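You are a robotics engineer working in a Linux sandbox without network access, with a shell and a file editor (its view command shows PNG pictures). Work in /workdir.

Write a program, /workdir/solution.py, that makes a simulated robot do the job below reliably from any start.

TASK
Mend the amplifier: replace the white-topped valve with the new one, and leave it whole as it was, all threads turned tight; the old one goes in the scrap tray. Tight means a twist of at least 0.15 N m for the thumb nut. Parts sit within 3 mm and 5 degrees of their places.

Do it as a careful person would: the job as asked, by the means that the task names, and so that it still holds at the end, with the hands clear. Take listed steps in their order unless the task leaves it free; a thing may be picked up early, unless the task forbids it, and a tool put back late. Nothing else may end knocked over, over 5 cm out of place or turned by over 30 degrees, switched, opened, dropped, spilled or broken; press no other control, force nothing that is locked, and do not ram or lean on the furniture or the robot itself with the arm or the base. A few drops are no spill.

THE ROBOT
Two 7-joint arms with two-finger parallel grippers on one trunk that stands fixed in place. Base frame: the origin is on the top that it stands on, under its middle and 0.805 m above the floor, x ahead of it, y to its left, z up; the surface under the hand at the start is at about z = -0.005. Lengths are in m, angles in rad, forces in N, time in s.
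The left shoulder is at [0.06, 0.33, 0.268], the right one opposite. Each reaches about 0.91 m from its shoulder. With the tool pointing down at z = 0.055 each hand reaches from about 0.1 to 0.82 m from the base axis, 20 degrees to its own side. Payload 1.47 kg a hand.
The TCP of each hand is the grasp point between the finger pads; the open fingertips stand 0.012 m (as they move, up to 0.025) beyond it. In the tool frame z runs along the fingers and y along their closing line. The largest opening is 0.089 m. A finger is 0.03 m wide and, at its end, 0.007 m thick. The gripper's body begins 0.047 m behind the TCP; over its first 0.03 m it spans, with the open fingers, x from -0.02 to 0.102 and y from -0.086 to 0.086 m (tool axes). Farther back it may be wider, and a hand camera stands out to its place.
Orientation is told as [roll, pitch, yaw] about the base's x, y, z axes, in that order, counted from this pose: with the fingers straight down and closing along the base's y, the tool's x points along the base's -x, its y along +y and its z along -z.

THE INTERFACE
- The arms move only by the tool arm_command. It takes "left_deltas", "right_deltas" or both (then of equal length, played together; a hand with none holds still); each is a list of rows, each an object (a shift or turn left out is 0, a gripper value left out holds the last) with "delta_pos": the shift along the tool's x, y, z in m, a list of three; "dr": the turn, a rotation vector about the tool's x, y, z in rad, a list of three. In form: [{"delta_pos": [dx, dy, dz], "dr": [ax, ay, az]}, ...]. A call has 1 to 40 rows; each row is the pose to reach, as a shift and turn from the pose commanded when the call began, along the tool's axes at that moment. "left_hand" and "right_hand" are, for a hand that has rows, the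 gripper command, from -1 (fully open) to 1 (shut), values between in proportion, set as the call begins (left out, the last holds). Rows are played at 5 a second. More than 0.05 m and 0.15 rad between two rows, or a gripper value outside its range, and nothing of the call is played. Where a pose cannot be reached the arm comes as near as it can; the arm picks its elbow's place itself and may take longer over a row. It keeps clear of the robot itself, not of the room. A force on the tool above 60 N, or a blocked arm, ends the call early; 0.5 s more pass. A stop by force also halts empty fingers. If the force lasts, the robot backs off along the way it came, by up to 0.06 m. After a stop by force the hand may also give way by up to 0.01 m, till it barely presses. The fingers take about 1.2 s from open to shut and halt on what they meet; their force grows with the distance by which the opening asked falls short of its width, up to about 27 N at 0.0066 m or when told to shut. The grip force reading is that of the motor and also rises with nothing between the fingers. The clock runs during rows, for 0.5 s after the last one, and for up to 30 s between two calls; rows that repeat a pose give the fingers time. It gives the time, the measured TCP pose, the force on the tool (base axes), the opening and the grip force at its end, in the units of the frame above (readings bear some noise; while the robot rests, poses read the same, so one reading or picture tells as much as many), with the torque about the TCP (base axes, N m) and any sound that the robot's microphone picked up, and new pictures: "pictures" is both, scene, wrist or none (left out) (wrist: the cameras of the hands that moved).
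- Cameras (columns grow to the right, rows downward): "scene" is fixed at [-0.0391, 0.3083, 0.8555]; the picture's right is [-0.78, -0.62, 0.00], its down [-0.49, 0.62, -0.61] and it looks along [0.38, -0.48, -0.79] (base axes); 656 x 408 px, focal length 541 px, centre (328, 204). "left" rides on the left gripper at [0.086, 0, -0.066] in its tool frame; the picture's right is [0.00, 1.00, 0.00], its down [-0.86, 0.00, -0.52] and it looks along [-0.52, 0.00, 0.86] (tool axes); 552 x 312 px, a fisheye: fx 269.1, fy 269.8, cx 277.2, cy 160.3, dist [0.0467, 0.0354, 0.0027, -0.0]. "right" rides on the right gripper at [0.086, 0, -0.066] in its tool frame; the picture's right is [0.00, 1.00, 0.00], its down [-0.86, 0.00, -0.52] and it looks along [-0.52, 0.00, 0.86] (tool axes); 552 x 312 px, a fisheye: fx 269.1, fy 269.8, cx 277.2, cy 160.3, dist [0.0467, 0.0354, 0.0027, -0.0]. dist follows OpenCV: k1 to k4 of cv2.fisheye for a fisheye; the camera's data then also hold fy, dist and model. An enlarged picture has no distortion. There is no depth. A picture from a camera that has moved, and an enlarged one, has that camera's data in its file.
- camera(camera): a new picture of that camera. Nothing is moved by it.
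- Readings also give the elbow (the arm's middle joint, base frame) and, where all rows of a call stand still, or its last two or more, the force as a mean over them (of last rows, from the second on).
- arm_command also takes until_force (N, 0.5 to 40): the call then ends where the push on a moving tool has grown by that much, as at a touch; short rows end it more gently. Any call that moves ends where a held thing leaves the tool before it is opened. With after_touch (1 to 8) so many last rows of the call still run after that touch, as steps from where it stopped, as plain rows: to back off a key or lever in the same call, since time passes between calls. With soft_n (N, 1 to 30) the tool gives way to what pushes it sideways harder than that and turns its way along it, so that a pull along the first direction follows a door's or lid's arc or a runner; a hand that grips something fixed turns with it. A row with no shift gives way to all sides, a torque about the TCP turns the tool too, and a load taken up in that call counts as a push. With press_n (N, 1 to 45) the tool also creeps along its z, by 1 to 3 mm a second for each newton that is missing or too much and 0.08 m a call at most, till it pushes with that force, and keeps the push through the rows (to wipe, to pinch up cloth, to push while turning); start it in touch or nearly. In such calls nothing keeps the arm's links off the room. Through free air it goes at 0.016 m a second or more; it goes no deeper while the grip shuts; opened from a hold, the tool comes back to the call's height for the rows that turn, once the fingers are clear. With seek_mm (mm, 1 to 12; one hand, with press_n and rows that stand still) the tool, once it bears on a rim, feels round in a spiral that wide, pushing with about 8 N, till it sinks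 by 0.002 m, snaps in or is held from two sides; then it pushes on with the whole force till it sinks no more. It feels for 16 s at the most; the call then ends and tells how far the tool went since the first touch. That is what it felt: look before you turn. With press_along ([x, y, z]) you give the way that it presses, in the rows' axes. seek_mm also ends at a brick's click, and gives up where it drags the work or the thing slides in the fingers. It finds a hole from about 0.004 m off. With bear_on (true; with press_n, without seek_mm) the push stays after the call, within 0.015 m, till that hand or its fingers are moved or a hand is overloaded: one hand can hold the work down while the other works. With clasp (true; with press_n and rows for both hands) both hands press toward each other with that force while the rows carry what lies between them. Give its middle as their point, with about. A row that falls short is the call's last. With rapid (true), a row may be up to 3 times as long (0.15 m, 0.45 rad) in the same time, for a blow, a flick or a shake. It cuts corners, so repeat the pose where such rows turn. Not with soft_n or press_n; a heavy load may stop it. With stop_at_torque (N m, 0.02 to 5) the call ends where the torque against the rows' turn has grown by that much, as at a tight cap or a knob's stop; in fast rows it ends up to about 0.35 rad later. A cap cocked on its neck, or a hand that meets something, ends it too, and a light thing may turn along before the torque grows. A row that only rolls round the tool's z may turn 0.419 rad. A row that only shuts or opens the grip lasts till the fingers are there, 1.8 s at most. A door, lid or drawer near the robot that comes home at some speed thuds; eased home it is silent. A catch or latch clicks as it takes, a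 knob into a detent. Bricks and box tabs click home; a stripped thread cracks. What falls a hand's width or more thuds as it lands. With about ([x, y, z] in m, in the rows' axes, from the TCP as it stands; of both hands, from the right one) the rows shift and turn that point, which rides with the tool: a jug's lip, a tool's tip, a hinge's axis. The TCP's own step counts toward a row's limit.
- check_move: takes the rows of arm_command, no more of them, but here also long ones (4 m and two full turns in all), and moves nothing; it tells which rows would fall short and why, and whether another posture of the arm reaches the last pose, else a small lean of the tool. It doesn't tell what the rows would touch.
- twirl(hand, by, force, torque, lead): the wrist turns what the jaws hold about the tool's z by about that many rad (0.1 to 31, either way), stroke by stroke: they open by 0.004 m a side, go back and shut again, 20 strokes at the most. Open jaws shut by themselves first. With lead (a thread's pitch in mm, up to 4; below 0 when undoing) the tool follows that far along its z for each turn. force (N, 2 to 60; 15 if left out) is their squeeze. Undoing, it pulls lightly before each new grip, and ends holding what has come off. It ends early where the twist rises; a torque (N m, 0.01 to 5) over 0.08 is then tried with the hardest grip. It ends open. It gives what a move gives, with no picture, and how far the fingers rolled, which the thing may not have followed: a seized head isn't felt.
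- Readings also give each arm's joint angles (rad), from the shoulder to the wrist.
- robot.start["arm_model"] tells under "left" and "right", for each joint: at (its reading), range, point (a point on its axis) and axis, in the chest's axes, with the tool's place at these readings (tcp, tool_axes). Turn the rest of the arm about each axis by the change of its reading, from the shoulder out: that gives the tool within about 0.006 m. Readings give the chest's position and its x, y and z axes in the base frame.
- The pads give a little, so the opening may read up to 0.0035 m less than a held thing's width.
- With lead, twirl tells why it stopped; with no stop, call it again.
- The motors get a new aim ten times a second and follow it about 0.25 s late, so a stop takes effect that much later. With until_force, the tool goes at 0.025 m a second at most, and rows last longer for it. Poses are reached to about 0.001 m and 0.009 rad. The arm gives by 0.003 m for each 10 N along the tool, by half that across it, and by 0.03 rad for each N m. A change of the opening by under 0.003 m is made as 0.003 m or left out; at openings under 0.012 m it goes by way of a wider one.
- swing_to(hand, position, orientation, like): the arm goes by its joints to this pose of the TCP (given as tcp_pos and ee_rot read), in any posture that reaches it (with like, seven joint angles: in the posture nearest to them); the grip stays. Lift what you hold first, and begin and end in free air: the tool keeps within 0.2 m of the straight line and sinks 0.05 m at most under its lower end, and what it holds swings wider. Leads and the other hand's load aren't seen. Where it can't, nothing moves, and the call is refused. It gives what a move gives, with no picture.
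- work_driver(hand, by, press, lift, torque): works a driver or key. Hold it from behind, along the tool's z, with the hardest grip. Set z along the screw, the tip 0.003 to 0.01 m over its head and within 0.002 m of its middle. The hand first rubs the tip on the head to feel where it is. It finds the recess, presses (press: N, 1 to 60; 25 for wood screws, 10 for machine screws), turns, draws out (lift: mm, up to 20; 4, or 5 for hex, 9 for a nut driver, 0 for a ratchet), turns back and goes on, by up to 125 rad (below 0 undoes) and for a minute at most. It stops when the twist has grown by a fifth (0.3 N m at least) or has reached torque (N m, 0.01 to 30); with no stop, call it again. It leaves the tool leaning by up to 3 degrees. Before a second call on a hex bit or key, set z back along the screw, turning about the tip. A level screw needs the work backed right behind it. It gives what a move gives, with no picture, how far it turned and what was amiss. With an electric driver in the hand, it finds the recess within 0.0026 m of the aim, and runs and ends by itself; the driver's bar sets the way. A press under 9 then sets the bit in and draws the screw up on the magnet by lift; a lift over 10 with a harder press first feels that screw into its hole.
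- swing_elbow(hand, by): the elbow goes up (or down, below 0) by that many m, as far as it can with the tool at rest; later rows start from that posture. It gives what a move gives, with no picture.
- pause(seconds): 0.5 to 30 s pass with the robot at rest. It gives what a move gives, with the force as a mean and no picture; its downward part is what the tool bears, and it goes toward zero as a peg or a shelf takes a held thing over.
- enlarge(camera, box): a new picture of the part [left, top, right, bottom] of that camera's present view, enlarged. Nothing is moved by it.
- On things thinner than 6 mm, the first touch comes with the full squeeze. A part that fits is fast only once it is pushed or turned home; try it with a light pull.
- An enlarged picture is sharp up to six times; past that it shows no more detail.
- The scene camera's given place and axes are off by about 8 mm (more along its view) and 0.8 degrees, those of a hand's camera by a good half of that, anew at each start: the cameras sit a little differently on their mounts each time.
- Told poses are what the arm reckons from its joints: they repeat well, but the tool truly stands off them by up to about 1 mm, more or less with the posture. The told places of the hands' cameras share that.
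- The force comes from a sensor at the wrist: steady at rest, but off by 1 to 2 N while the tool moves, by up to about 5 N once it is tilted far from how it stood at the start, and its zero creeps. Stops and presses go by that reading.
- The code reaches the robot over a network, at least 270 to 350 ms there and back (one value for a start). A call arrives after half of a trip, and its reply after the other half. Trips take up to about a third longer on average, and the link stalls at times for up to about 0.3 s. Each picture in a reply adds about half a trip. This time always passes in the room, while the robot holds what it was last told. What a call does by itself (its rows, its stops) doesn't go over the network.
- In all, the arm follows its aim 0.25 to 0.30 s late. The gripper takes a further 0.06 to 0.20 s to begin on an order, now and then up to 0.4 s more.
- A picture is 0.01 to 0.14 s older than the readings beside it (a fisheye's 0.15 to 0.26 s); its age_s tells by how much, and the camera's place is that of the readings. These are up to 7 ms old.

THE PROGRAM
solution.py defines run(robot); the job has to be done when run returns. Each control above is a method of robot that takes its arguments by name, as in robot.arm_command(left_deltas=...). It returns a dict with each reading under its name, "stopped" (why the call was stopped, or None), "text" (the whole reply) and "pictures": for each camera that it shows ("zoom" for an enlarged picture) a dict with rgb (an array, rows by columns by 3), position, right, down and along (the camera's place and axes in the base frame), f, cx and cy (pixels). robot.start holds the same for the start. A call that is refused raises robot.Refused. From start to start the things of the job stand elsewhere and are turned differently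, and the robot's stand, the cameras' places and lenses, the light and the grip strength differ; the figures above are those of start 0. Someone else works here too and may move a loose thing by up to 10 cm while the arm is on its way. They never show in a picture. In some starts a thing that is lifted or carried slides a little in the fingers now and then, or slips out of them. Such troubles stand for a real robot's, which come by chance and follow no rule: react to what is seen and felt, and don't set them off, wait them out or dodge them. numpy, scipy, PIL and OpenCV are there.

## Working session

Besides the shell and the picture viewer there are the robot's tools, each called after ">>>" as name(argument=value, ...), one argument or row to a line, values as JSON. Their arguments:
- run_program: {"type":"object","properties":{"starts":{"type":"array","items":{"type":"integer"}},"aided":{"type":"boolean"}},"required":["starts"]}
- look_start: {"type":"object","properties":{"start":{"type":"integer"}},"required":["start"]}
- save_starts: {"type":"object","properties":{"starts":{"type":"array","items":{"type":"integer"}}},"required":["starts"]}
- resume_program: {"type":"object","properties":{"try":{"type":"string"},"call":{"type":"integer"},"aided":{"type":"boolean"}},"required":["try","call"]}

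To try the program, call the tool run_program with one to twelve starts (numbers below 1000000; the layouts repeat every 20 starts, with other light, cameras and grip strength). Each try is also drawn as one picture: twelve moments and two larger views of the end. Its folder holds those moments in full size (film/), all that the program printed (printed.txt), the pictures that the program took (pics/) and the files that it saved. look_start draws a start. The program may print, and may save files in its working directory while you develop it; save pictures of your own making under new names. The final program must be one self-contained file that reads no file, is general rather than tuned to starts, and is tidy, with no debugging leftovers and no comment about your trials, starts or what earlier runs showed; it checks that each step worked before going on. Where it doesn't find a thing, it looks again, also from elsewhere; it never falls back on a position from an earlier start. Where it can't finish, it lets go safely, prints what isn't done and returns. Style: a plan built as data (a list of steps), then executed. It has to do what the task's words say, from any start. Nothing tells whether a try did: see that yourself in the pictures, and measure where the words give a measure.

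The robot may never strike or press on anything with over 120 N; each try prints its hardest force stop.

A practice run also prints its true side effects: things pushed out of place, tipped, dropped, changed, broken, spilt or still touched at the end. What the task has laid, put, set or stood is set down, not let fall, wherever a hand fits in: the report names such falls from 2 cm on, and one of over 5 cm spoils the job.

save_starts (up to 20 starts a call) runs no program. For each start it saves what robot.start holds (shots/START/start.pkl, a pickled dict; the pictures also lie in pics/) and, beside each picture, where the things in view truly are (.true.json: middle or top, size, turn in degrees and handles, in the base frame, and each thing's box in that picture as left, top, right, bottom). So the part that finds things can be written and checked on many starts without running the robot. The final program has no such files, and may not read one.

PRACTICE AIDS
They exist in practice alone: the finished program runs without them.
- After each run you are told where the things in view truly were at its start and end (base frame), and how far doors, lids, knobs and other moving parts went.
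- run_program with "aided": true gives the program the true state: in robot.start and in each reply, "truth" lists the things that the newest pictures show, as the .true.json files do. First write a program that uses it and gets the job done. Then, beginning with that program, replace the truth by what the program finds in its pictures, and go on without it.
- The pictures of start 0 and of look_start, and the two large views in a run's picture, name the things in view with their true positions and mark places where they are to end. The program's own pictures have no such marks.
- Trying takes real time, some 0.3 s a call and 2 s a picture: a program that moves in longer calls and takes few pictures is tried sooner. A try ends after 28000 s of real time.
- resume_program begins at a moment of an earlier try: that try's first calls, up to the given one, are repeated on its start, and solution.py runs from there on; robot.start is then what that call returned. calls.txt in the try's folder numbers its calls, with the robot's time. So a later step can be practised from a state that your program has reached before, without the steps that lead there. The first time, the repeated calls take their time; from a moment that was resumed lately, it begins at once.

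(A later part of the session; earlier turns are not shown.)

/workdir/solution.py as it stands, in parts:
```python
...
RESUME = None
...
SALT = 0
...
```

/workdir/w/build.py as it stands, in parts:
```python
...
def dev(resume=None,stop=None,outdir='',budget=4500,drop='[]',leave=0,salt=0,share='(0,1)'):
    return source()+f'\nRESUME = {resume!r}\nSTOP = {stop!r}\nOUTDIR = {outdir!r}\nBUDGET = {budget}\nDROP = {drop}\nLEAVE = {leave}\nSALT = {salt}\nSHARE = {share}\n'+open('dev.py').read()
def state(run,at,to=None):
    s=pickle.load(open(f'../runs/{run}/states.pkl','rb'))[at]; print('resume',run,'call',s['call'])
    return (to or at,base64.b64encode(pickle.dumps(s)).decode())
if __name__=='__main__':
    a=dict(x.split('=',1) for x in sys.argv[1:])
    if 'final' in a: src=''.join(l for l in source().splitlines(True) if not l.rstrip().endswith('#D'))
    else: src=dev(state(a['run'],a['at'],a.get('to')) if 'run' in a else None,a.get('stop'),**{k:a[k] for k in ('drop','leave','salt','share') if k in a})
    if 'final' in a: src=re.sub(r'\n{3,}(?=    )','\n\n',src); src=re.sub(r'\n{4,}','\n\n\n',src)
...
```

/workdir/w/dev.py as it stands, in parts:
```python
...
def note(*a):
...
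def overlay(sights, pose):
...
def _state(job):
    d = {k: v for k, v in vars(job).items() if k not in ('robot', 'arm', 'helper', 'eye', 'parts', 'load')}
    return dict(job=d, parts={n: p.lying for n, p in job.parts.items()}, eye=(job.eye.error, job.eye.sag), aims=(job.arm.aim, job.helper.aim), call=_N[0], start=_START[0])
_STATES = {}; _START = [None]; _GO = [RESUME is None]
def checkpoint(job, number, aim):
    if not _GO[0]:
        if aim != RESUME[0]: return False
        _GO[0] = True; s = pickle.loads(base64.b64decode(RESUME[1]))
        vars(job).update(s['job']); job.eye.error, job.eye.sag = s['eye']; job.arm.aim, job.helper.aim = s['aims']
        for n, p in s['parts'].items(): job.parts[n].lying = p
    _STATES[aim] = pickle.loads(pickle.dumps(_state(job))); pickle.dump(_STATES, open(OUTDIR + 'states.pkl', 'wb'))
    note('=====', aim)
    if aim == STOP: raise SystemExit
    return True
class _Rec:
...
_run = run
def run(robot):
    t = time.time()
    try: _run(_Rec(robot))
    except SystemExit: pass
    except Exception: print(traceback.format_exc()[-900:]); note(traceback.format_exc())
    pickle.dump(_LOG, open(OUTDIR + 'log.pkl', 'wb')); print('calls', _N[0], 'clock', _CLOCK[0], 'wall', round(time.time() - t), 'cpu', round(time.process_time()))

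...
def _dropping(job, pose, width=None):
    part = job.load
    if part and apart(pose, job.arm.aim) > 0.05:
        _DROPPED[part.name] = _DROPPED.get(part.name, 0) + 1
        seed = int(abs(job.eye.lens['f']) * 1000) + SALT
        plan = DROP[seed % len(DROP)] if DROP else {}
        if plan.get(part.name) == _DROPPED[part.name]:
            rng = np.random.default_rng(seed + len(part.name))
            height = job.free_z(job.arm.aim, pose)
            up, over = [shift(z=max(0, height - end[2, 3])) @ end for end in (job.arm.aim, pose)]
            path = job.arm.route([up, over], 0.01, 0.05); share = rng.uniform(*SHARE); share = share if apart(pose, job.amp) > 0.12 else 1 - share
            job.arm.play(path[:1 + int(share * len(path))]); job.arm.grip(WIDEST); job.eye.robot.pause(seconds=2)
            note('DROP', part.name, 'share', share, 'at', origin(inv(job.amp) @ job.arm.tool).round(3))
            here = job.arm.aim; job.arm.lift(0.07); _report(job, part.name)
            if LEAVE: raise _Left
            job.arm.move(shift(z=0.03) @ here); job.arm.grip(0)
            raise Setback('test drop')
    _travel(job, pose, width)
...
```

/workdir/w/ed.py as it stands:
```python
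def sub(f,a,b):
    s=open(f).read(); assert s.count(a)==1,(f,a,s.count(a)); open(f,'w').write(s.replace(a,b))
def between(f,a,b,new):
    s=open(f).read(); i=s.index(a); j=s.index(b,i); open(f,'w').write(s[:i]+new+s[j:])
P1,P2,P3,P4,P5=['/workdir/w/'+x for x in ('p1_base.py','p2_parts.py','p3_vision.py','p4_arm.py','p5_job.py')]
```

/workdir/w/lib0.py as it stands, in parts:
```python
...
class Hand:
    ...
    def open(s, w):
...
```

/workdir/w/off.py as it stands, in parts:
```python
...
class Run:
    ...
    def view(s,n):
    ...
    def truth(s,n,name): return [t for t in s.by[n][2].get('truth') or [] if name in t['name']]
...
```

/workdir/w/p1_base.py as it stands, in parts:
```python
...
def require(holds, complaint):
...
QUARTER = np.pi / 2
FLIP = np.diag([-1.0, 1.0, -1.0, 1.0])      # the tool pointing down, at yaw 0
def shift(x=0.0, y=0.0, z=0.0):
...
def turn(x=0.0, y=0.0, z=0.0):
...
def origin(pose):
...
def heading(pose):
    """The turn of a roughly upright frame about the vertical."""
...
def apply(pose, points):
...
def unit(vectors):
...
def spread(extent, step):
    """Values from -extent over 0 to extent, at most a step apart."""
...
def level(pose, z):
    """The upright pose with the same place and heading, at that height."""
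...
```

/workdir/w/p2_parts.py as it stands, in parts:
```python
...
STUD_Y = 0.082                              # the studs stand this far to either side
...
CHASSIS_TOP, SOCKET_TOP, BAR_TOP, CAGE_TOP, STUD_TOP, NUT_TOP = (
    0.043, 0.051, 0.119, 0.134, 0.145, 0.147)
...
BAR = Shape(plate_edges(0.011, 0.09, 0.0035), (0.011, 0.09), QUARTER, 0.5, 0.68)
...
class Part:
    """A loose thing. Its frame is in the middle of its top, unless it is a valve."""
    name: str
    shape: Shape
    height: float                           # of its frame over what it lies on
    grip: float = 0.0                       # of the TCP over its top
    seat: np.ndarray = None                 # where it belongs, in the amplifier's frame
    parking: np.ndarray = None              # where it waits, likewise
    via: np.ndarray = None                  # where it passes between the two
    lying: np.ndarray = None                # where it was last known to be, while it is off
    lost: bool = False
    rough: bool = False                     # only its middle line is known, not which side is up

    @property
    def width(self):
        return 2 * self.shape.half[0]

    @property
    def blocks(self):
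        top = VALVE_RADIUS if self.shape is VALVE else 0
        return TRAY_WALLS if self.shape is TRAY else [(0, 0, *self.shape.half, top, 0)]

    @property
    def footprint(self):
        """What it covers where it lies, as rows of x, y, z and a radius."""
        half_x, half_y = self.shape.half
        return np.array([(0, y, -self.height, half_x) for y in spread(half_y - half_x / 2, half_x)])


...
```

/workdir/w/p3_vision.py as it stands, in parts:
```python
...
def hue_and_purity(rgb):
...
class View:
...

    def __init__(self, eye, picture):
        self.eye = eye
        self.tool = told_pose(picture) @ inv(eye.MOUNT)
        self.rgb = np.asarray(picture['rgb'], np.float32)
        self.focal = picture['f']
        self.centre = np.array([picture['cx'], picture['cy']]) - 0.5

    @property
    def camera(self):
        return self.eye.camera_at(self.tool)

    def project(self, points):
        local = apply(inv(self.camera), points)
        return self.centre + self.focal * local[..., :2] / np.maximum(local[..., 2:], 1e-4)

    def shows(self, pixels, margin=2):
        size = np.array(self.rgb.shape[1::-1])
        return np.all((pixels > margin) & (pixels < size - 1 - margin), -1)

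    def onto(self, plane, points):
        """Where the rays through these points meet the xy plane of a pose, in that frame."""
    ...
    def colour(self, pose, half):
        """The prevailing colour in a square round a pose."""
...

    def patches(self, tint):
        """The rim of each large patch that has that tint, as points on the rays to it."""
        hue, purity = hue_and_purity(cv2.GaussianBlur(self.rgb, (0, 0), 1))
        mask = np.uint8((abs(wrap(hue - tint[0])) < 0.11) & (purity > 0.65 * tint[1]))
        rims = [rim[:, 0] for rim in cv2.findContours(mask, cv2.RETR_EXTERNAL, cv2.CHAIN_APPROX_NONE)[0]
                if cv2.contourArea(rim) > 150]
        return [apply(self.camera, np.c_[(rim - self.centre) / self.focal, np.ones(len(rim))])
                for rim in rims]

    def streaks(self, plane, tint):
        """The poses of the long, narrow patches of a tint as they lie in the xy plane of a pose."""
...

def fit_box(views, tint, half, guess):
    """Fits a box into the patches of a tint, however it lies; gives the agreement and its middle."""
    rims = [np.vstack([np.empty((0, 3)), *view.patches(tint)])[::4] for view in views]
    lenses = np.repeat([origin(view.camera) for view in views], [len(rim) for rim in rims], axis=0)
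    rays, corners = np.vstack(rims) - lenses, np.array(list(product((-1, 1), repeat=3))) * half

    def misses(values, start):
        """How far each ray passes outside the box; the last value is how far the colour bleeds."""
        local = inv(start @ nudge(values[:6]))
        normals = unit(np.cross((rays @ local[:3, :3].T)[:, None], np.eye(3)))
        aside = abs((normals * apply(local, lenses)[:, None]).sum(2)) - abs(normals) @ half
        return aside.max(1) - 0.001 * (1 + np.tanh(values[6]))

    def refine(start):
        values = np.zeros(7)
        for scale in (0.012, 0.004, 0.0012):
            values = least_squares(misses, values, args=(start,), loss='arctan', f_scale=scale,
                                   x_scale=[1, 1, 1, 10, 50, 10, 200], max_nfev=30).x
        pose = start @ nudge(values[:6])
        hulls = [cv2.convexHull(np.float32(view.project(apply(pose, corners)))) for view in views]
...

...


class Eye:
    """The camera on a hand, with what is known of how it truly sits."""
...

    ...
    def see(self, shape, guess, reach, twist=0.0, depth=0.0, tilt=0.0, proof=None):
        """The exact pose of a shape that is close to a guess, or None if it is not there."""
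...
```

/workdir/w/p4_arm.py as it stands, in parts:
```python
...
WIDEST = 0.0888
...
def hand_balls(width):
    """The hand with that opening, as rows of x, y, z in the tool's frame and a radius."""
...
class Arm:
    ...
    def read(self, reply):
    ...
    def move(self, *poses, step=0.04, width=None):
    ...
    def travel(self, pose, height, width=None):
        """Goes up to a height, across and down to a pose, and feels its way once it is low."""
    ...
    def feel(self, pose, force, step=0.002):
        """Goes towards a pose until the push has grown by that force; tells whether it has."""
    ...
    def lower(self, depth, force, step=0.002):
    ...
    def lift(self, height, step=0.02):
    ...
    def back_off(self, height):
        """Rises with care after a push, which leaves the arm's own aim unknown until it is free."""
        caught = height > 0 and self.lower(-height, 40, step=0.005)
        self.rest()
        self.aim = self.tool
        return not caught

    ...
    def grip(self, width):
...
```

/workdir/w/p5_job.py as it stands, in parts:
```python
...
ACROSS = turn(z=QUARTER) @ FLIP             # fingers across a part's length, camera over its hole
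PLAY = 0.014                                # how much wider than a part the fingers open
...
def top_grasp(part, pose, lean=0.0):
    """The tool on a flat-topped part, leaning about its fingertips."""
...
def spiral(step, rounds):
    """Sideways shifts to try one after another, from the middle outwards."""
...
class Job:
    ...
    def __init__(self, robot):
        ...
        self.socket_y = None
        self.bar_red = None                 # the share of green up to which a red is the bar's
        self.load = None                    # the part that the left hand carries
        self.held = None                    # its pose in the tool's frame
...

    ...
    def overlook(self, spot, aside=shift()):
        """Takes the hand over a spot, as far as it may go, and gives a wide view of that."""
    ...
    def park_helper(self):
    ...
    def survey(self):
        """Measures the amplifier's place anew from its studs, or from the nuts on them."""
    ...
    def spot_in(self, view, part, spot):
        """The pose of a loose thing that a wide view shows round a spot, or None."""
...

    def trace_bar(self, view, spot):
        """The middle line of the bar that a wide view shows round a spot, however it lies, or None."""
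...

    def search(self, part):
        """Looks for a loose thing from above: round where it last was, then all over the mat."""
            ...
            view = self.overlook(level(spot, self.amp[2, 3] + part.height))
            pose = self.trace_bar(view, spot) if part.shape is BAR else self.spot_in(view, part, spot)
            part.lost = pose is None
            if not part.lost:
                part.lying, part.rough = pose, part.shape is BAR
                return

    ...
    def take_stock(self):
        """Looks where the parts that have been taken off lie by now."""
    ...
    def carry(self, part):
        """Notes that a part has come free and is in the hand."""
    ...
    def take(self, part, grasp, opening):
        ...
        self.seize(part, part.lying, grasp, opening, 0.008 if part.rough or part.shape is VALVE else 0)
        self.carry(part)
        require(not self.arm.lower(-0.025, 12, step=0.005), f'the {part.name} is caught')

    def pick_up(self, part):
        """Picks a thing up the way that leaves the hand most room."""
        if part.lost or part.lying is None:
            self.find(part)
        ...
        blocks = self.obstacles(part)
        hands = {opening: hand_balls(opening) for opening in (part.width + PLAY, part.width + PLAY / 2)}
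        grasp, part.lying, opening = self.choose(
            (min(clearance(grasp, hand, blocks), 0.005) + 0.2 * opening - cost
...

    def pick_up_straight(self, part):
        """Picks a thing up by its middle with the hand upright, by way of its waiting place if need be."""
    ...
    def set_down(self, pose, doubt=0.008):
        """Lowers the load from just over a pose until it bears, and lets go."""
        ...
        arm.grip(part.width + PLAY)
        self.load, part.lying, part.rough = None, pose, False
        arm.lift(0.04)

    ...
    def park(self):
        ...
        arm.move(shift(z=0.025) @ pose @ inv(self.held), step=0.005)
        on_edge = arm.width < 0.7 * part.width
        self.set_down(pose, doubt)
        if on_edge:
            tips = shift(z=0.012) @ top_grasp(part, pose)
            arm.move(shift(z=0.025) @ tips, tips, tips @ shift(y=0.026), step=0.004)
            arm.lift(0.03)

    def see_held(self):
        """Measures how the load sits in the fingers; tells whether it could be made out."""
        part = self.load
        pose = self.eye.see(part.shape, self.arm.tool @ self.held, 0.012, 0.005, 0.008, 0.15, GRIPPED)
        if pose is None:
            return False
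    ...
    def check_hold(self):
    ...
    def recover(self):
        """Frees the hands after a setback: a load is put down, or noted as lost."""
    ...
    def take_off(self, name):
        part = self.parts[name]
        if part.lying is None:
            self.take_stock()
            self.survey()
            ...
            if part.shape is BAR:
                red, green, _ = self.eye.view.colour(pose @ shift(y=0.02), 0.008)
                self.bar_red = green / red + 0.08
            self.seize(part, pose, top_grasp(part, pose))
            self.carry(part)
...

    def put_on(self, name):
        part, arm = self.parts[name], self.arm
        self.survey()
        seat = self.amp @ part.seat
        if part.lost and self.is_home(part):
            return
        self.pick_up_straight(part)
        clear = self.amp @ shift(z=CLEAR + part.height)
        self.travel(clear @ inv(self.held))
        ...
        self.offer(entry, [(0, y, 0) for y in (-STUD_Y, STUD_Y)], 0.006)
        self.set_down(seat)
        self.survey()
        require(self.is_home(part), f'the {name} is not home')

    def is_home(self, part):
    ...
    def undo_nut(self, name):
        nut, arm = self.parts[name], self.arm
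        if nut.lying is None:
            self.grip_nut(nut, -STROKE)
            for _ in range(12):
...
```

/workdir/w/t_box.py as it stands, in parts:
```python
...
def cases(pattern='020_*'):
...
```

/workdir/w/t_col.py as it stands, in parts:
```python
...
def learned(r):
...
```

View /tmp/a.png

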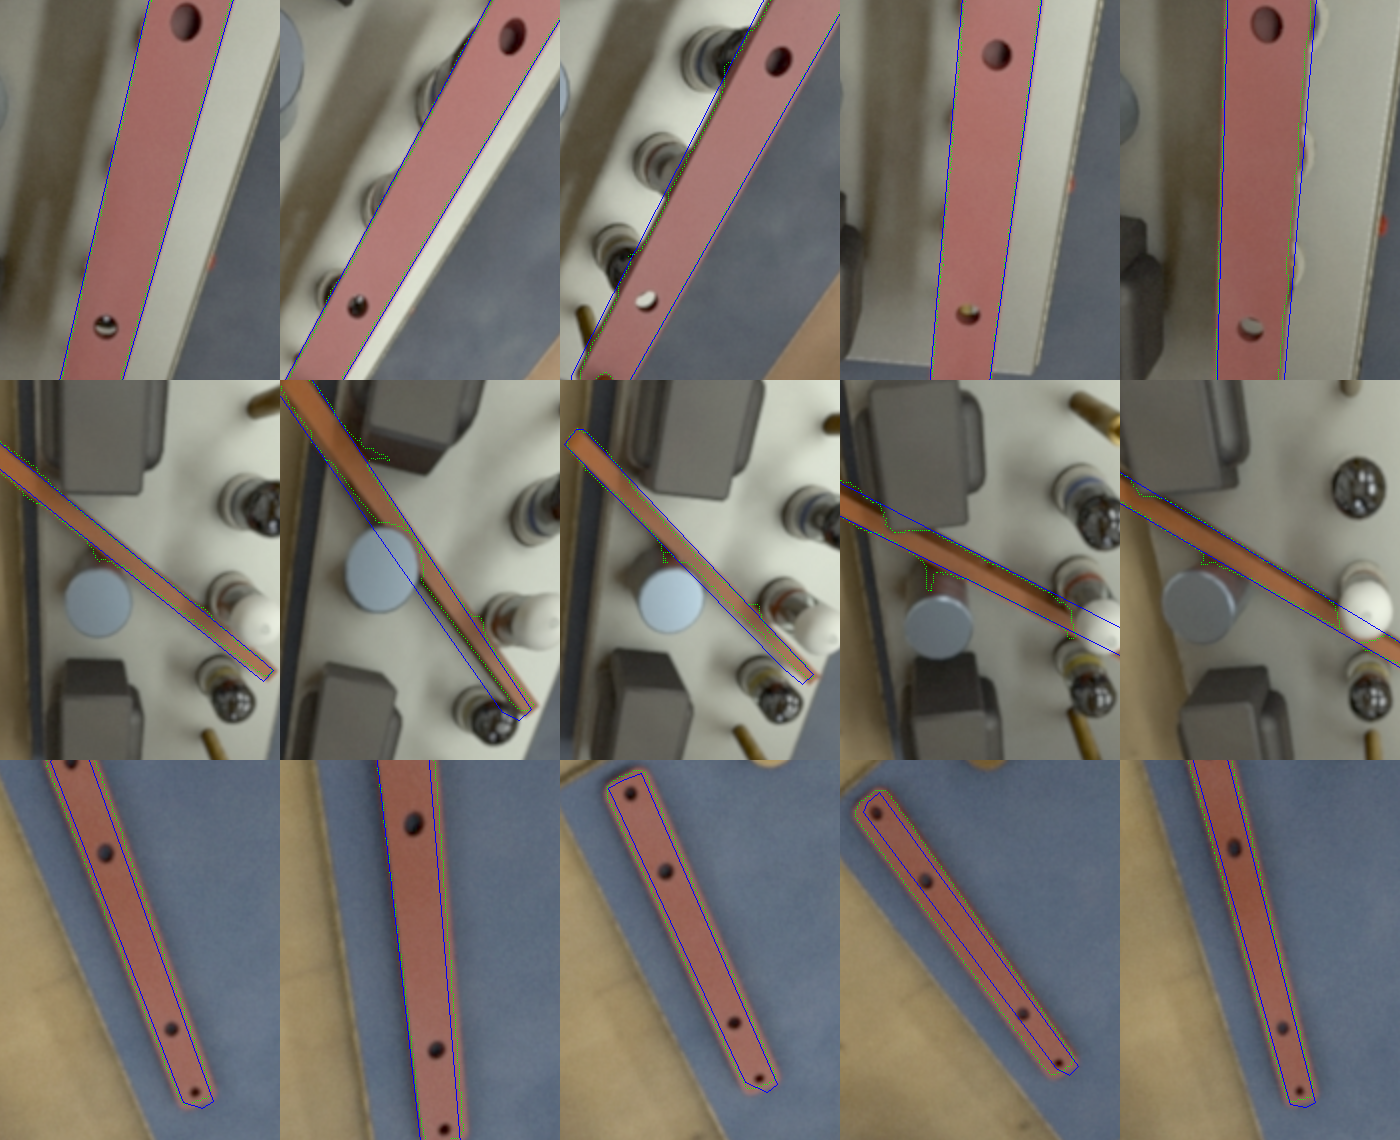

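```bash
cd /workdir/w && python3 - <<'E'
from ed import *
between(P3,"def fit_box(","class Eye:",'''def fit_bar(views, tint, guess):
    """Fits the bar into the patches of its tint, whichever side of it is up.

    Gives the share of its outline that agrees, the pose of its top, and its breadth from above.
    """
    rims = [np.vstack([np.empty((0, 3)), *view.patches(tint)])[::4] for view in views]
    lenses = np.repeat([origin(view.camera) for view in views], [len(rim) for rim in rims], axis=0)
    rays = np.vstack(rims) - lenses

    def box(values):
        middle = guess @ shift(*values[:3]) @ turn(z=values[3]) @ turn(x=values[4])
        return middle, np.array([values[5] / 2, BAR.half[1], 0.003])

    def misses(values):
        """How far each ray passes outside the box."""
        middle, half = box(values)
        normals = unit(np.cross((rays @ middle[:3, :3])[:, None], np.eye(3)))
        return (abs((normals * apply(inv(middle), lenses)[:, None]).sum(2)) - abs(normals) @ half).max(1)

    def refine(pitch):
        values = np.array([0, 0, 0, 0, pitch, 0.015])
        for scale in (0.012, 0.004, 0.0012):
            values = least_squares(misses, values, loss='arctan', f_scale=scale,
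                                   x_scale=[1, 1, 1, 10, 10, 0.3], max_nfev=30).x
        middle, half = box(values)
        corners = apply(middle, list(product(*zip(-half, half))))
        length = sum(cv2.arcLength(cv2.convexHull(np.float32(view.project(corners))), True) for view in views)
        agreement = 4 * np.sum(abs(misses(values)) < 0.001) / max(length, 2 * len(rays))
        return agreement, middle @ shift(z=half[2]), values[5]

    overlay([(view, BAR.edges) for view in views], max(map(refine, spread(0.5, 0.25)), key=lambda hit: hit[0])[1])  #D
    return max(map(refine, spread(0.5, 0.25)), key=lambda hit: hit[0])


''')
E
cat > t_fit.py <<'E'
from t_col import *
cnt={}
for r,n,z,red in cases(sys.argv[1] if len(sys.argv)>1 else '020_*'):
    cnt[r.name]=cnt.get(r.name,0)+1
    if cnt[r.name]>5: continue
    tint=hue_and_purity(learned(r)[0]); t=[t for k in z for t in r.truth(k,'keeper')]
    views=[r.view(k) for k in z[1:]]
    v=views[0]; c=v.camera; spot=level(c@shift(z=(r.amp[2,3]+CHASSIS_TOP-c[2,3])/c[2,2]),r.amp[2,3]+CHASSIS_TOP)
    gs=list(v.streaks(spot,tint))
    if not gs: print(r.name[-3:],n,'no streak')
    for g in gs:
        t0=time.time(); a,p,b=fit_bar(views,tint,g)
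        h=0.011 if 45<t[0]['tilt']<135 else 0.004; zz=t[0]['foot_top_z']
        print(r.name[-3:],n,'%.2f'%a,(-apply(inv(p),t[0]['centre'])*1000-[0,0,h*1000]).round(1),'b %.1f tilt %s pitch %.2f/%.2f'%(b*1000,t[0]['tilt'],p[2,1],(zz[1]-zz[0]-2*h)/0.18))
E
python3 t_fit.py 2>&1 | head -60
```

```text
131 198 0.56 [  1.7   1.4 -10.9] b 10.1 tilt 87 pitch -0.36/0.37
131 282 0.80 [-0.5 -1.  -0.6] b 21.0 tilt 180 pitch 0.02/0.00
131 370 0.80 [-0.5 -1.1 -0.7] b 20.9 tilt 180 pitch 0.02/0.00
139 206 0.67 [-1.2 -0.3 -0.8] b 21.8 tilt 176 pitch -0.05/0.06
145 204 0.85 [-0.4 -1.  -0.1] b 20.6 tilt 0 pitch -0.00/-0.00
145 236 0.83 [ 0.2 -1.3  0.1] b 20.8 tilt 13 pitch 0.19/0.20
148 209 0.45 [-1.8 -1.7 -6.4] b 9.3 tilt 90 pitch 0.05/0.00
148 221 0.47 [-2.2 -1.8 -7. ] b 9.9 tilt 90 pitch 0.07/0.00
148 235 0.48 [-1.9 -1.6 -6.7] b 9.6 tilt 90 pitch 0.06/0.00
148 245 0.26 [ 0.2 -1.9 -5.4] b 19.5 tilt 90 pitch -0.05/0.00
148 294 0.52 [-1.6 -1.8 -5.7] b 9.5 tilt 90 pitch 0.04/0.00
150 213 0.61 [-0.4 -3.  -3.3] b 7.7 tilt 90 pitch 0.01/0.00
150 225 0.58 [-0.7 -3.1 -2.2] b 7.0 tilt 90 pitch 0.01/0.00
150 239 0.59 [-0.6 -2.8 -4.5] b 7.3 tilt 90 pitch 0.02/0.00
150 251 0.62 [-0.3 -3.1 -2.8] b 8.0 tilt 90 pitch 0.02/0.00
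150 432 0.83 [ 1.1 -1.5 -0.6] b 21.2 tilt 11 pitch 0.00/0.02
157 205 0.85 [-0.6 -0.9 -0.8] b 19.5 tilt 175 pitch 0.09/0.08
157 281 0.84 [-1.  -0.5 -0.6] b 19.5 tilt 175 pitch 0.09/0.08
157 357 0.83 [-1.1 -0.7  0.1] b 19.7 tilt 175 pitch 0.08/0.08
157 427 0.84 [-1.1 -0.9 -0.2] b 19.7 tilt 175 pitch 0.08/0.08
162 217 0.77 [ 0.3 -0.1 -0.5] b 22.2 tilt 5 pitch -0.09/0.09
163 194 0.51 [ 0.7 -1.3 -3.4] b 7.1 tilt 90 pitch 0.04/0.00
163 281 0.84 [ 0.3 -0.8  0. ] b 19.6 tilt 0 pitch 0.02/0.00
163 363 0.84 [ 0.4 -1.   0.9] b 19.6 tilt 0 pitch 0.01/0.00
163 390 0.83 [ 0.3 -0.9  1. ] b 19.7 tilt 0 pitch 0.01/0.00
164 190 0.87 [-0.7 -1.3  0.8] b 21.6 tilt 180 pitch 0.03/0.00
164 225 0.88 [-0.9 -0.2  0.8] b 21.6 tilt 180 pitch 0.02/0.00
166 194 0.57 [-0.2 -0.3 -4.9] b 8.8 tilt 90 pitch 0.02/0.00
166 277 0.80 [ 0.5 -2.4  0.3] b 21.4 tilt 180 pitch 0.02/0.00
166 371 0.78 [ 0.4 -2.   0. ] b 21.5 tilt 180 pitch 0.02/0.00
```

```bash
cd /workdir/w && cat > /tmp/x.py <<'E'
import sys; sys.path.insert(0,'/workdir/w')
from t_col import *
for d in sorted(glob.glob('/workdir/runs/020_*')+glob.glob('/workdir/runs/019_*')):
    r=Run(d.split('/')[-1]); out=[]
    for m in re.finditer(r'\[(\d+) [\d.]+\] see \(0.011, 0.09\) ([\d.]+) \[.*?\] \[.*?\] \[(.*?)\]',open(r.dir+'notes.txt').read()):
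        n=int(m.group(1)); t=r.truth(n,'keeper')
        if float(m.group(2))<0.68 or not t: continue
        v=r.view(n); p=shift(*map(float,m.group(3).split()))@turn(z=np.radians(t[0]['yaw'])+QUARTER)
        a,b,c=[v.colour(p@shift(y=y),0.002).sum() for y in (0,-0.009,0.009)]
        out.append('%s%d:%.2f'%('h' if r.by[n][2].get('left_width',r.by[n-1][2].get('left_width',1))<0.03 else '',t[0]['tilt'],a/min(b,c)))
    print(r.name[-3:],' '.join(out))
m=r.log[0][2]['arm_model']; print(np.round(m['right']['range'],2).tolist())
E
python3 /tmp/x.py | head -30; awk -F'[][ ]' '$2>=240 && $2<=248' ../runs/020_start145/notes.txt | cut -c1-150
```

```text
120 0:1.00 0:1.10 0:1.02 0:1.08 h0:0.94 0:1.04
121 0:1.01 0:1.14 0:1.01 0:1.00 h0:0.90 0:1.03
142 0:1.00 1:1.05 43:1.03 43:1.01 43:1.03 43:1.03 43:1.02
145 0:1.02 0:1.10
148 0:1.01 0:1.11 0:1.02 0:1.07 h0:0.99 0:1.06
149 0:1.00
150 0:1.02 1:1.09 0:1.01 0:1.08 h0:0.66 0:0.99
155 0:1.00 1:1.06 0:1.00 0:1.09 h0:0.91 0:1.00
131 0:1.02 180:0.07 h180:0.18 180:0.23
139 0:0.99 180:0.09 180:0.05 h180:0.34 180:0.30
145 0:1.02
148 0:1.00
150 0:1.02 0:1.03 0:1.27 h0:1.02 11:1.05 11:1.07 0:1.18 h0:0.94 11:1.06 11:1.06 0:1.15 h0:0.97 11:1.04 11:1.03 0:1.19 h0:1.03 11:1.03 11:1.05 0:1.22 h0:1.00 0:1.06
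157 
162 0:1.00 0:1.00 0:1.11 h0:0.95 0:1.00
163 0:0.99 0:1.02 h1:0.97 0:1.01
164 0:1.00 180:0.16 180:0.05 h180:0.18 180:0.28
166 0:1.00 180:0.05 h180:0.28 180:0.26
[[-3.05, 3.05], [-2.02, 2.06], [-3.05, 3.05], [-0.05, 3.16], [-3.05, 3.05], [-1.66, 3.11], [-3.05, 3.05]]
[240 523.1]    . l [0.3123 0.178  0.185 ] e [-0.5 -0.2  1. ] [ 7. -0.  3.] w 0.036 F [-0.6  0.5  0.5] T [-0.07 -0.12  0.02] q [ 1.1 -0.8 -0.6  2.7 -0.
[241 525.6]    . l [0.3129 0.1781 0.1543] e [ 0.1 -0.1  1.3] [7. 2. 4.] w 0.036 F [-0.8  0.4  0.3] T [-0.06 -0.13  0.03] q [ 1.1 -0.7 -0.7  2.8 -0.3  
[242 528.9]    . l [0.313  0.1784 0.1419] e [0.2 0.2 0.9] [7. 2. 4.] w 0.036 F [-1.   0.3  0.5] T [-0.04 -0.17  0.03] q [ 1.1 -0.7 -0.7  2.8 -0.4  0.8
[243 530.6]    . l [0.3132 0.1783 0.142 ] e [0.4 0.1 1. ] [ 7. -0.  2.] w 0.0228 F [-0.3  0.5  0.4] T [-0.03 -0.17  0.01] q [ 1.1 -0.7 -0.7  2.8 -0.4 
[244 532.3]    . l [0.3126 0.1781 0.1516] e [ -0.2  -0.1 -14.4] [ 9. -1.  2.] w 0.0228 F [-0.2 -0.1 -0.3] T [ 0.04 -0.19  0.  ] q [ 1.1 -0.7 -0.7  2.8
[244 532.3] SETBACK take the bar off the bar is caught
[246 536.8]    . l [0.3086 0.1788 0.199 ] e [-4.   0.7 -4. ] [ -5.  14. -11.] w 0.0231 F [ -1.2  -0.8 -27.7] T [-0.2   0.02 -0.18] q [ 1.1 -0.8 -0.6  
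[248 538.1] check every row is in reach
[248 538.1] chose 0.006 [ 0.3026  0.5042  0.025  -0.6096 -0.     -0.    ]
```

```bash
cd /workdir/w && python3 - <<'E'
from ed import *
sub(P2,"""    rough: bool = False                     # only its middle line is known, not which side is up
""","""    breadth: float = None                   # as seen from above, while it may lie on any side
""")
sub(P2,"""    @property
    def blocks(self):""","""    @property
    def rough(self):
        return self.breadth is not None

    @property
    def blocks(self):""")
sub(P4,"""        caught = height > 0 and self.lower(-height, 40, step=0.005)
""","""        caught = height > 0 and self.lower(-height, float(np.clip(self.force[2] + 12, 4, 40)), step=0.005)
""")
sub(P5,"""        self.bar_red = None                 # the share of green up to which a red is the bar's
""","""        self.bar_tint = None                # its hue and purity
        self.bar_hole = None                # whether its upper side shows a hole in the middle
""")
between(P5,"    def trace_bar(","    def search(",'''    def trace_bar(self, view, bar, spot):
        """The pose of the bar that a wide view shows round a spot, however it lies, or None."""
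        for guess in view.streaks(level(spot, self.amp[2, 3] + CHASSIS_TOP), self.bar_tint):
            views = [self.overlook(guess, aside) for aside in spiral(0.07, 1)[1:]]
            agreement, pose, bar.breadth = fit_bar(views, self.bar_tint, guess)
            note('trace', agreement, origin(inv(self.amp) @ pose), heading(inv(self.amp) @ pose), pose[2, 1], bar.breadth)  #D
            if agreement > 0.35 and 0.004 < bar.breadth < bar.width + 0.005:
                return pose
        return None

''')
sub(P5,"""            pose = self.trace_bar(view, spot) if part.shape is BAR else self.spot_in(view, part, spot)
            part.lost = pose is None
            if not part.lost:
                part.lying, part.rough = pose, part.shape is BAR
""","""            pose = (self.trace_bar if part.shape is BAR else self.spot_in)(view, part, spot)
            part.lost = pose is None
            if not part.lost:
                part.lying = pose
""")
sub(P5,"""        self.carry(part)
        require(not self.arm.lower(-0.025, 12, step=0.005), f'the {part.name} is caught')
""","""        self.carry(part)
        if part.rough:
            low, high = sorted((part.lying @ shift(y=y) for y in (-STUD_Y, STUD_Y)), key=lambda end: end[2, 3])
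            self.arm.feel(level(low, high[2, 3]) @ inv(low) @ self.arm.aim, 12)
        require(not self.arm.lower(-0.025, 12, step=0.005), f'the {part.name} is caught')
""")
sub(P5,"""        hands = {opening: hand_balls(opening) for opening in (part.width + PLAY, part.width + PLAY / 2)}
""","""        width = part.breadth + 0.002 if part.rough else part.width
        hands = {opening: hand_balls(opening) for opening in (width + PLAY, width + PLAY / 2)}
""")
sub(P5,"self.load, part.lying, part.rough = None, pose, False","self.load, part.lying, part.breadth = None, pose, None")
sub(P5,"""        on_edge = arm.width < 0.7 * part.width
        self.set_down(pose, doubt)
        if on_edge:
            tips = shift(z=0.012) @ top_grasp(part, pose)
            arm.move(shift(z=0.025) @ tips, tips, tips @ shift(y=0.026), step=0.004)
            arm.lift(0.03)
""","""        on_edge = arm.width < 0.7 * part.width
        self.set_down(pose, doubt)
        if on_edge:
            self.tip_over(part)

    def tip_over(self, bar):
        \"\"\"Pushes the bar from its edge onto its face.\"\"\"
        astride = shift(z=0.012) @ top_grasp(bar, bar.lying)
        self.arm.move(shift(z=0.025) @ astride, astride, astride @ shift(y=0.026), step=0.004)
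        self.arm.lift(0.03)
        bar.lying = bar.lying @ shift(-(bar.width + bar.height) / 2)
""")
sub(P5,"""        part = self.parts[name]
        if part.lying is None:
            self.take_stock()""","""        part = self.parts[name]
        if part.lying is None or part.lost and self.is_home(part):
            self.take_stock()""")
sub(P5,"""                red, green, _ = self.eye.view.colour(pose @ shift(y=0.02), 0.008)
                self.bar_red = green / red + 0.08
""","""                self.bar_tint = hue_and_purity(self.eye.view.colour(pose @ shift(y=0.02), 0.008))
                self.bar_hole = self.eye.view.shows_hole(pose)
""")
sub(P3,'''    def patches(''','''    def shows_hole(self, pose):
        middle, *beside = [self.colour(pose @ shift(y=y), 0.002).sum() for y in (0, -0.009, 0.009)]
        return middle < 0.6 * min(beside)

    def patches(''')
sub(P5,"""    def put_on(self, name):
        part, arm = self.parts[name], self.arm
        self.survey()
        seat = self.amp @ part.seat
        if part.lost and self.is_home(part):
            return
        self.pick_up_straight(part)
""","""    def turn_over(self, bar):
        \"\"\"The right hand takes the bar by its end and turns it between the left hand's open fingers.\"\"\"
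        arm, helper = self.arm, self.helper
        self.check_hold()
        self.travel(self.amp @ shift(-0.02, 0.02, 0.25) @ turn(x=-0.6) @ inv(self.held))
        end = arm.tool @ self.held @ shift(0, 0.003 - BAR.half[1], -bar.height / 2)
        grasp = end @ turn(x=QUARTER) @ FLIP
        helper.travel(grasp @ shift(z=-0.05), self.amp[2, 3] + 0.35, bar.height + 0.02)
        require(not helper.feel(grasp, 4, 0.005), 'the right hand met something')
        helper.grip(0)
        require(helper.width > bar.height / 2, 'the right hand did not get hold of the bar')
        arm.grip(bar.width + 0.02)
        helper.move(grasp @ turn(z=QUARTER), grasp @ turn(z=np.pi))
        arm.grip(0)
        helper.grip(bar.height + 0.02)
        helper.move(helper.aim @ shift(z=-0.06))
        self.park_helper()

    def put_on(self, name):
        part, arm = self.parts[name], self.arm
        if not part.lost:
            self.survey()
        elif self.is_home(part):
            return
        self.pick_up_straight(part)
        if part.shape is BAR and self.eye.view.shows_hole(part.lying) != self.bar_hole:
            self.turn_over(part)
""")
sub(P5,"""        self.set_down(seat)
        self.survey()""","""        self.set_down(self.amp @ part.seat)
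        self.survey()""")
sub(P5,"""        seat = self.amp @ part.seat
        pose = self.eye.see(part.shape, seat, 0.006, 0.03, 0.003)
""","""        seat = self.amp @ part.seat
        self.travel(self.amp @ shift(z=STUD_TOP + 0.055) @ ACROSS, WIDEST)
        pose = self.eye.see(part.shape, seat, 0.006, 0.03, 0.003)
""")
sub(P5,"""        nut, arm = self.parts[name], self.arm
        self.survey()
        self.pick_up_straight(nut)""","""        nut = self.parts[name]
        if not nut.lost:
            self.survey()
        self.pick_up_straight(nut)""")
E
grep -n "rough" p*.py | cut -c1-150; sed -n 215,222p ../runs/020_start145/calls.txt | cut -c1-150; head -3 ../runs/020_start145/calls.txt | cut -c1-200
```

```text
p1_base.py:61:    """The turn of a roughly upright frame about the vertical."""
p2_parts.py:90:    def rough(self):
p3_vision.py:47:        """Where the rays through these points meet the xy plane of a pose, in that frame."""
p5_job.py:272:        return (part.height if part.rough else part.width) - 0.004 < self.arm.width < part.width + 0.002
p5_job.py:281:        elif not part.rough:
p5_job.py:295:        self.travel(shift(z=0.045) @ grasp, opening + (0 if part.rough else 0.02))
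p5_job.py:296:        require(part.rough or self.confirm(part), f'the {part.name} is not where it was')
p5_job.py:299:        self.seize(part, part.lying, grasp, opening, 0.008 if part.rough or part.shape is VALVE else 0)
p5_job.py:301:        if part.rough:
p5_job.py:318:                    for along in spread(0.085 * part.rough, 0.01) for roll in spread(0.3 * part.rough, 0.15)]
p5_job.py:320:        width = part.breadth + 0.002 if part.rough else part.width
p5_job.py:332:            if not part.rough and self.held[2, 2] < -0.99:
p5_job.py:369:        doubt = 0.03 if part.rough or not self.see_held() else 0.008
215 484.9 s arm_command
216 487.7 s pause
217 489.6 s arm_command
218 490.0 s camera
219 491.4 s arm_command
220 493.7 s arm_command
221 495.1 s pause
222 496.6 s arm_command
1 1.9 s arm_command
2 3.3 s pause
3 7.4 s arm_command
```

```bash
cd /workdir/w && python3 - <<'E'
from ed import *
between(P5,"        require(not helper.feel(grasp, 4, 0.005)","        self.park_helper()\n\n    def put_on","""        try:
            require(not helper.feel(grasp, 4, 0.005), 'the right hand met something')
            helper.grip(0)
            require(helper.width > bar.height / 2, 'the right hand did not get hold of the bar')
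            arm.grip(bar.width + 0.02)
            helper.move(grasp @ turn(z=QUARTER), grasp @ turn(z=np.pi))
        finally:
            arm.grip(0)
            helper.grip(bar.height + 0.02)
            helper.move(helper.aim @ shift(z=-0.06))
""")
sub(P5,"""        if not part.lost:
            part.lying = None
        return not part.lost""","""        if not part.lost:
            part.lying = part.breadth = None
        return not part.lost""")
D='/workdir/w/dev.py'
sub(D,"parts={n: p.lying for n, p in job.parts.items()}","parts={n: p.lying for n, p in job.parts.items()}, flags={n: (p.lost, p.breadth) for n, p in job.parts.items()}")
sub(D,"""        for n, p in s['parts'].items(): job.parts[n].lying = p
""","""        for n, p in s['parts'].items(): job.parts[n].lying = p
        for n, p in s.get('flags', {}).items(): job.parts[n].lost, job.parts[n].breadth = p
        if s.get('lost'):
            job.arm.aim = job.arm.tool; p = job.parts[s['lost']]; p.lying, p.lost = job.arm.tool @ inv(ACROSS), True; job.recover()
""")
sub(D,"""def run(robot):
    t = time.time()
""","""def run(robot):
    global RESUME
    t = time.time()
    if RESUME: RESUME = RESUME[min(RESUME, key=lambda c: abs(c - robot.start['clock']))]
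""")
sub(D,"seed = int(abs(job.eye.lens['f']) * 1000) + SALT","seed = int(abs(job.eye.error[0]) * 1e9) % 100003 + SALT")
B='/workdir/w/build.py'
between(B,"def state(","if __name__",'''def state(spec):
    """run:aim-prefix[:call:lost part], comma separated"""
    import t_col; out={}
    for one in spec.split(','):
        run,at,*more=one.split(':'); r=t_col.Run(run); at=[k for k in r.states if k.startswith(at)][0]; s=r.states[at]
        if more: s['call']=int(more[0]); s['lost']=more[1]
        if 'bar_red' in s['job'] or (s['job'].get('bar_tint') is None and s.get('lost')=='bar'):
            s['job'].update(bar_tint=t_col.hue_and_purity(t_col.learned(r)[0]),bar_hole=False)
        clock=float([l.split()[1] for l in open(r.dir+'calls.txt') if l.split()[0]==str(s['call'])][0]); print('resume',run,'call',s['call'],clock)
        out[clock]=(at,base64.b64encode(pickle.dumps(s)).decode())
    return out
''')
sub(B,"state(a['run'],a['at'],a.get('to'))","state(a['run'])")
E
python3 build.py run="020_start145:take the bar:220:bar,020_start148:take the bar:194:bar,020_start157:take the bar:190:bar,020_start139:put the bar" stop="find the white-topped valve"; grep -n "STOP" dev.py; sed -i "s/if aim == STOP: raise/if STOP and aim in STOP: raise/" dev.py;  python3 build.py run="020_start145:take the bar:220:bar,020_start148:take the bar:194:bar,020_start157:take the bar:190:bar,020_start139:put the bar" stop="find the white-topped valve|put the cage on"
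```

```text
resume 020_start145 call 220 493.7
resume 020_start148 call 194 434.7
resume 020_start157 call 190 413.2
resume 020_start139 call 331 740.0
1536 lines
37:    if aim == STOP: raise SystemExit
resume 020_start145 call 220 493.7
resume 020_start148 call 194 434.7
resume 020_start157 call 190 413.2
resume 020_start139 call 331 740.0
1536 lines
```

>>> resume_program(
  try="020_start145",
  call=220,
  aided=true,
)

```text
start 145: the program ran to its end; ended at 556 s after 35 calls; force stops 0; side effects: none; picture: runs/021_start145/film.png
truly, at the start (base frame, m): valve cage middle [0.307, 0.136, 0.088], turned -96.0 degrees; preamp valve middle [0.312, 0.18, 0.072], turned -96.0 degrees; mains valve middle [0.302, 0.092, 0.076], turned -96.0 degrees; new valve middle [0.213, -0.06, 0.01], turned 27.0 degrees; thumb nut middle [0.316, 0.218, 0.14], turned -96.0 degrees; thumb nut middle [0.298, 0.055, 0.14], turned -96.0 degrees; white-topped valve middle [0.307, 0.136, 0.079], turned -96.0 degrees; scrap tray top [0.226, -0.143, 0.004], turned 169.0 degrees; amplifier leaflet middle [0.56, -0.037, 0.134], turned -100.0 degrees; amplifier middle [0.337, 0.133, 0.072], turned -96.0 degrees; bench tuner switch middle [0.542, 0.388, 0.035], turned to -0.0 degrees (shut 0.0, open 50.0); amplifier board middle [0.291, 0.128, 0.005], turned -96.0 degrees; scrap tray middle [0.226, -0.143, 0.012], turned 169.0 degrees; open wax tin middle [0.355, -0.311, 0.001], turned -96.0 degrees
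truly, at the end (base frame, m): keeper bar middle [0.366, 0.472, 0.004], turned -6.0 degrees; valve cage middle [0.358, 0.704, 0.036], turned -6.0 degrees; preamp valve middle [0.311, 0.18, 0.072], turned -96.0 degrees; mains valve middle [0.302, 0.092, 0.076], turned -96.0 degrees; new valve middle [0.215, -0.059, 0.01], turned 27.0 degrees; thumb nut middle [0.425, 0.384, 0.006], turned -141.0 degrees; thumb nut middle [0.419, 0.344, 0.006], turned -120.0 degrees; white-topped valve middle [0.307, 0.136, 0.079], turned -96.0 degrees; scrap tray top [0.226, -0.143, 0.004], turned 169.0 degrees; bench tuner switch middle [0.542, 0.388, 0.035], turned to -0.0 degrees (shut 0.0, open 50.0); battery tester test button middle [0.58, 0.532, 0.032], slid to -0.0 (shut 0.0, open 0.004); nut blank middle [0.5, 0.679, -0.004], turned -96.0 degrees; battery tester middle [0.619, 0.566, 0.056], turned -96.0 degrees; amplifier middle [0.337, 0.133, 0.072], turned -96.0 degrees; amplifier board middle [0.291, 0.128, 0.005], turned -96.0 degrees; height gauge switch middle [0.631, 0.735, 0.108], turned to -0.0 degrees (shut 0.0, open 50.0)
truly, parts that move: bench tuner switch turns from 0 (shut) to 50 (open) degrees: -0 at the start, -0 to -0 on the way, -0 at the end; battery tester test button slides from 0 (shut) to 4 (open) mm: -0 at the start, -0 to -0 on the way, -0 at the end; cloths drawer slides from 0 (shut) to 336 (open) mm: 0 at the start, 0 to 0 on the way, 0 at the end; height gauge switch turns from 0 (shut) to 50 (open) degrees: -0 at the start, -0 to -0 on the way, -0 at the end; height gauge slider slides from 0 (shut) to 58 (open) mm: 0 at the start, 0 to 0 on the way, 0 at the end
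calls 255 clock 555.8 wall 53 cpu 3
```

>>> resume_program(
  try="020_start139",
  call=331,
  aided=true,
)

```text
start 139: the program ran to its end; ended at 847 s after 49 calls; force stops 0; side effects: none; picture: runs/022_start139/film.png
truly, at the start (base frame, m): valve cage middle [0.294, 0.05, 0.088], turned -86.0 degrees; preamp valve middle [0.29, 0.093, 0.071], turned -86.0 degrees; new valve middle [0.233, -0.035, 0.01], turned -25.0 degrees; thumb nut middle [0.288, 0.131, 0.141], turned -111.0 degrees; thumb nut middle [0.3, -0.032, 0.141], turned 57.0 degrees; white-topped valve middle [0.294, 0.05, 0.078], turned -86.0 degrees; scrap tray top [0.323, -0.21, 0.003], turned -67.0 degrees; fret file middle [0.549, 0.044, 0.478], turned -85.0 degrees; fret rubber middle [0.552, -0.256, 0.483], turned -92.0 degrees; guitar slide middle [0.61, 0.194, 0.5], turned -87.0 degrees; guitar slide middle [0.537, 0.368, 0.5], turned -87.0 degrees; punch stand middle [0.651, -0.299, 0.496], turned 99.0 degrees; guitar slide middle [0.531, 0.428, 0.5], turned -87.0 degrees; amplifier leaflet middle [0.569, -0.057, 0.134], turned -87.0 degrees; scrap tray middle [0.323, -0.21, 0.012], turned -67.0 degrees; guitar slide middle [0.59, 0.433, 0.5], turned -86.0 degrees
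truly, at the end (base frame, m): keeper bar middle [0.294, 0.049, 0.114], turned -86.0 degrees; valve cage middle [0.242, 0.62, 0.036], turned 4.0 degrees; preamp valve middle [0.291, 0.094, 0.071], turned -86.0 degrees; mains valve middle [0.298, 0.006, 0.076], turned -86.0 degrees; new valve middle [0.295, 0.05, 0.079], turned -148.0 degrees; thumb nut middle [0.37, 0.316, 0.006], turned -18.0 degrees; thumb nut middle [0.368, 0.275, 0.006], turned -108.0 degrees; white-topped valve middle [0.327, -0.209, 0.014], turned 79.0 degrees; scrap tray top [0.323, -0.21, 0.003], turned -67.0 degrees; amplifier middle [0.324, 0.052, 0.072], turned -86.0 degrees; amplifier board middle [0.28, 0.039, 0.005], turned -86.0 degrees; amplifier leaflet middle [0.569, -0.057, 0.134], turned -87.0 degrees; scrap tray middle [0.323, -0.21, 0.012], turned -67.0 degrees; fret file middle [0.549, 0.044, 0.478], turned -85.0 degrees; bench tuner switch middle [0.48, 0.339, 0.035], turned to -0.0 degrees (shut 0.0, open 50.0); guitar slide middle [0.55, 0.19, 0.5], turned -86.0 degrees
truly, parts that move: bench tuner switch turns from 0 (shut) to 50 (open) degrees: -0 at the start, -0 to -0 on the way, -0 at the end; battery tester test button slides from 0 (shut) to 4 (open) mm: -0 at the start, -0 to -0 on the way, -0 at the end; height gauge switch turns from 0 (shut) to 50 (open) degrees: -0 at the start, -0 to -0 on the way, -0 at the end; height gauge slider slides from 0 (shut) to 58 (open) mm: 0 at the start, 0 to 0 on the way, 0 at the end
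calls 380 clock 846.4 wall 111 cpu 10
```

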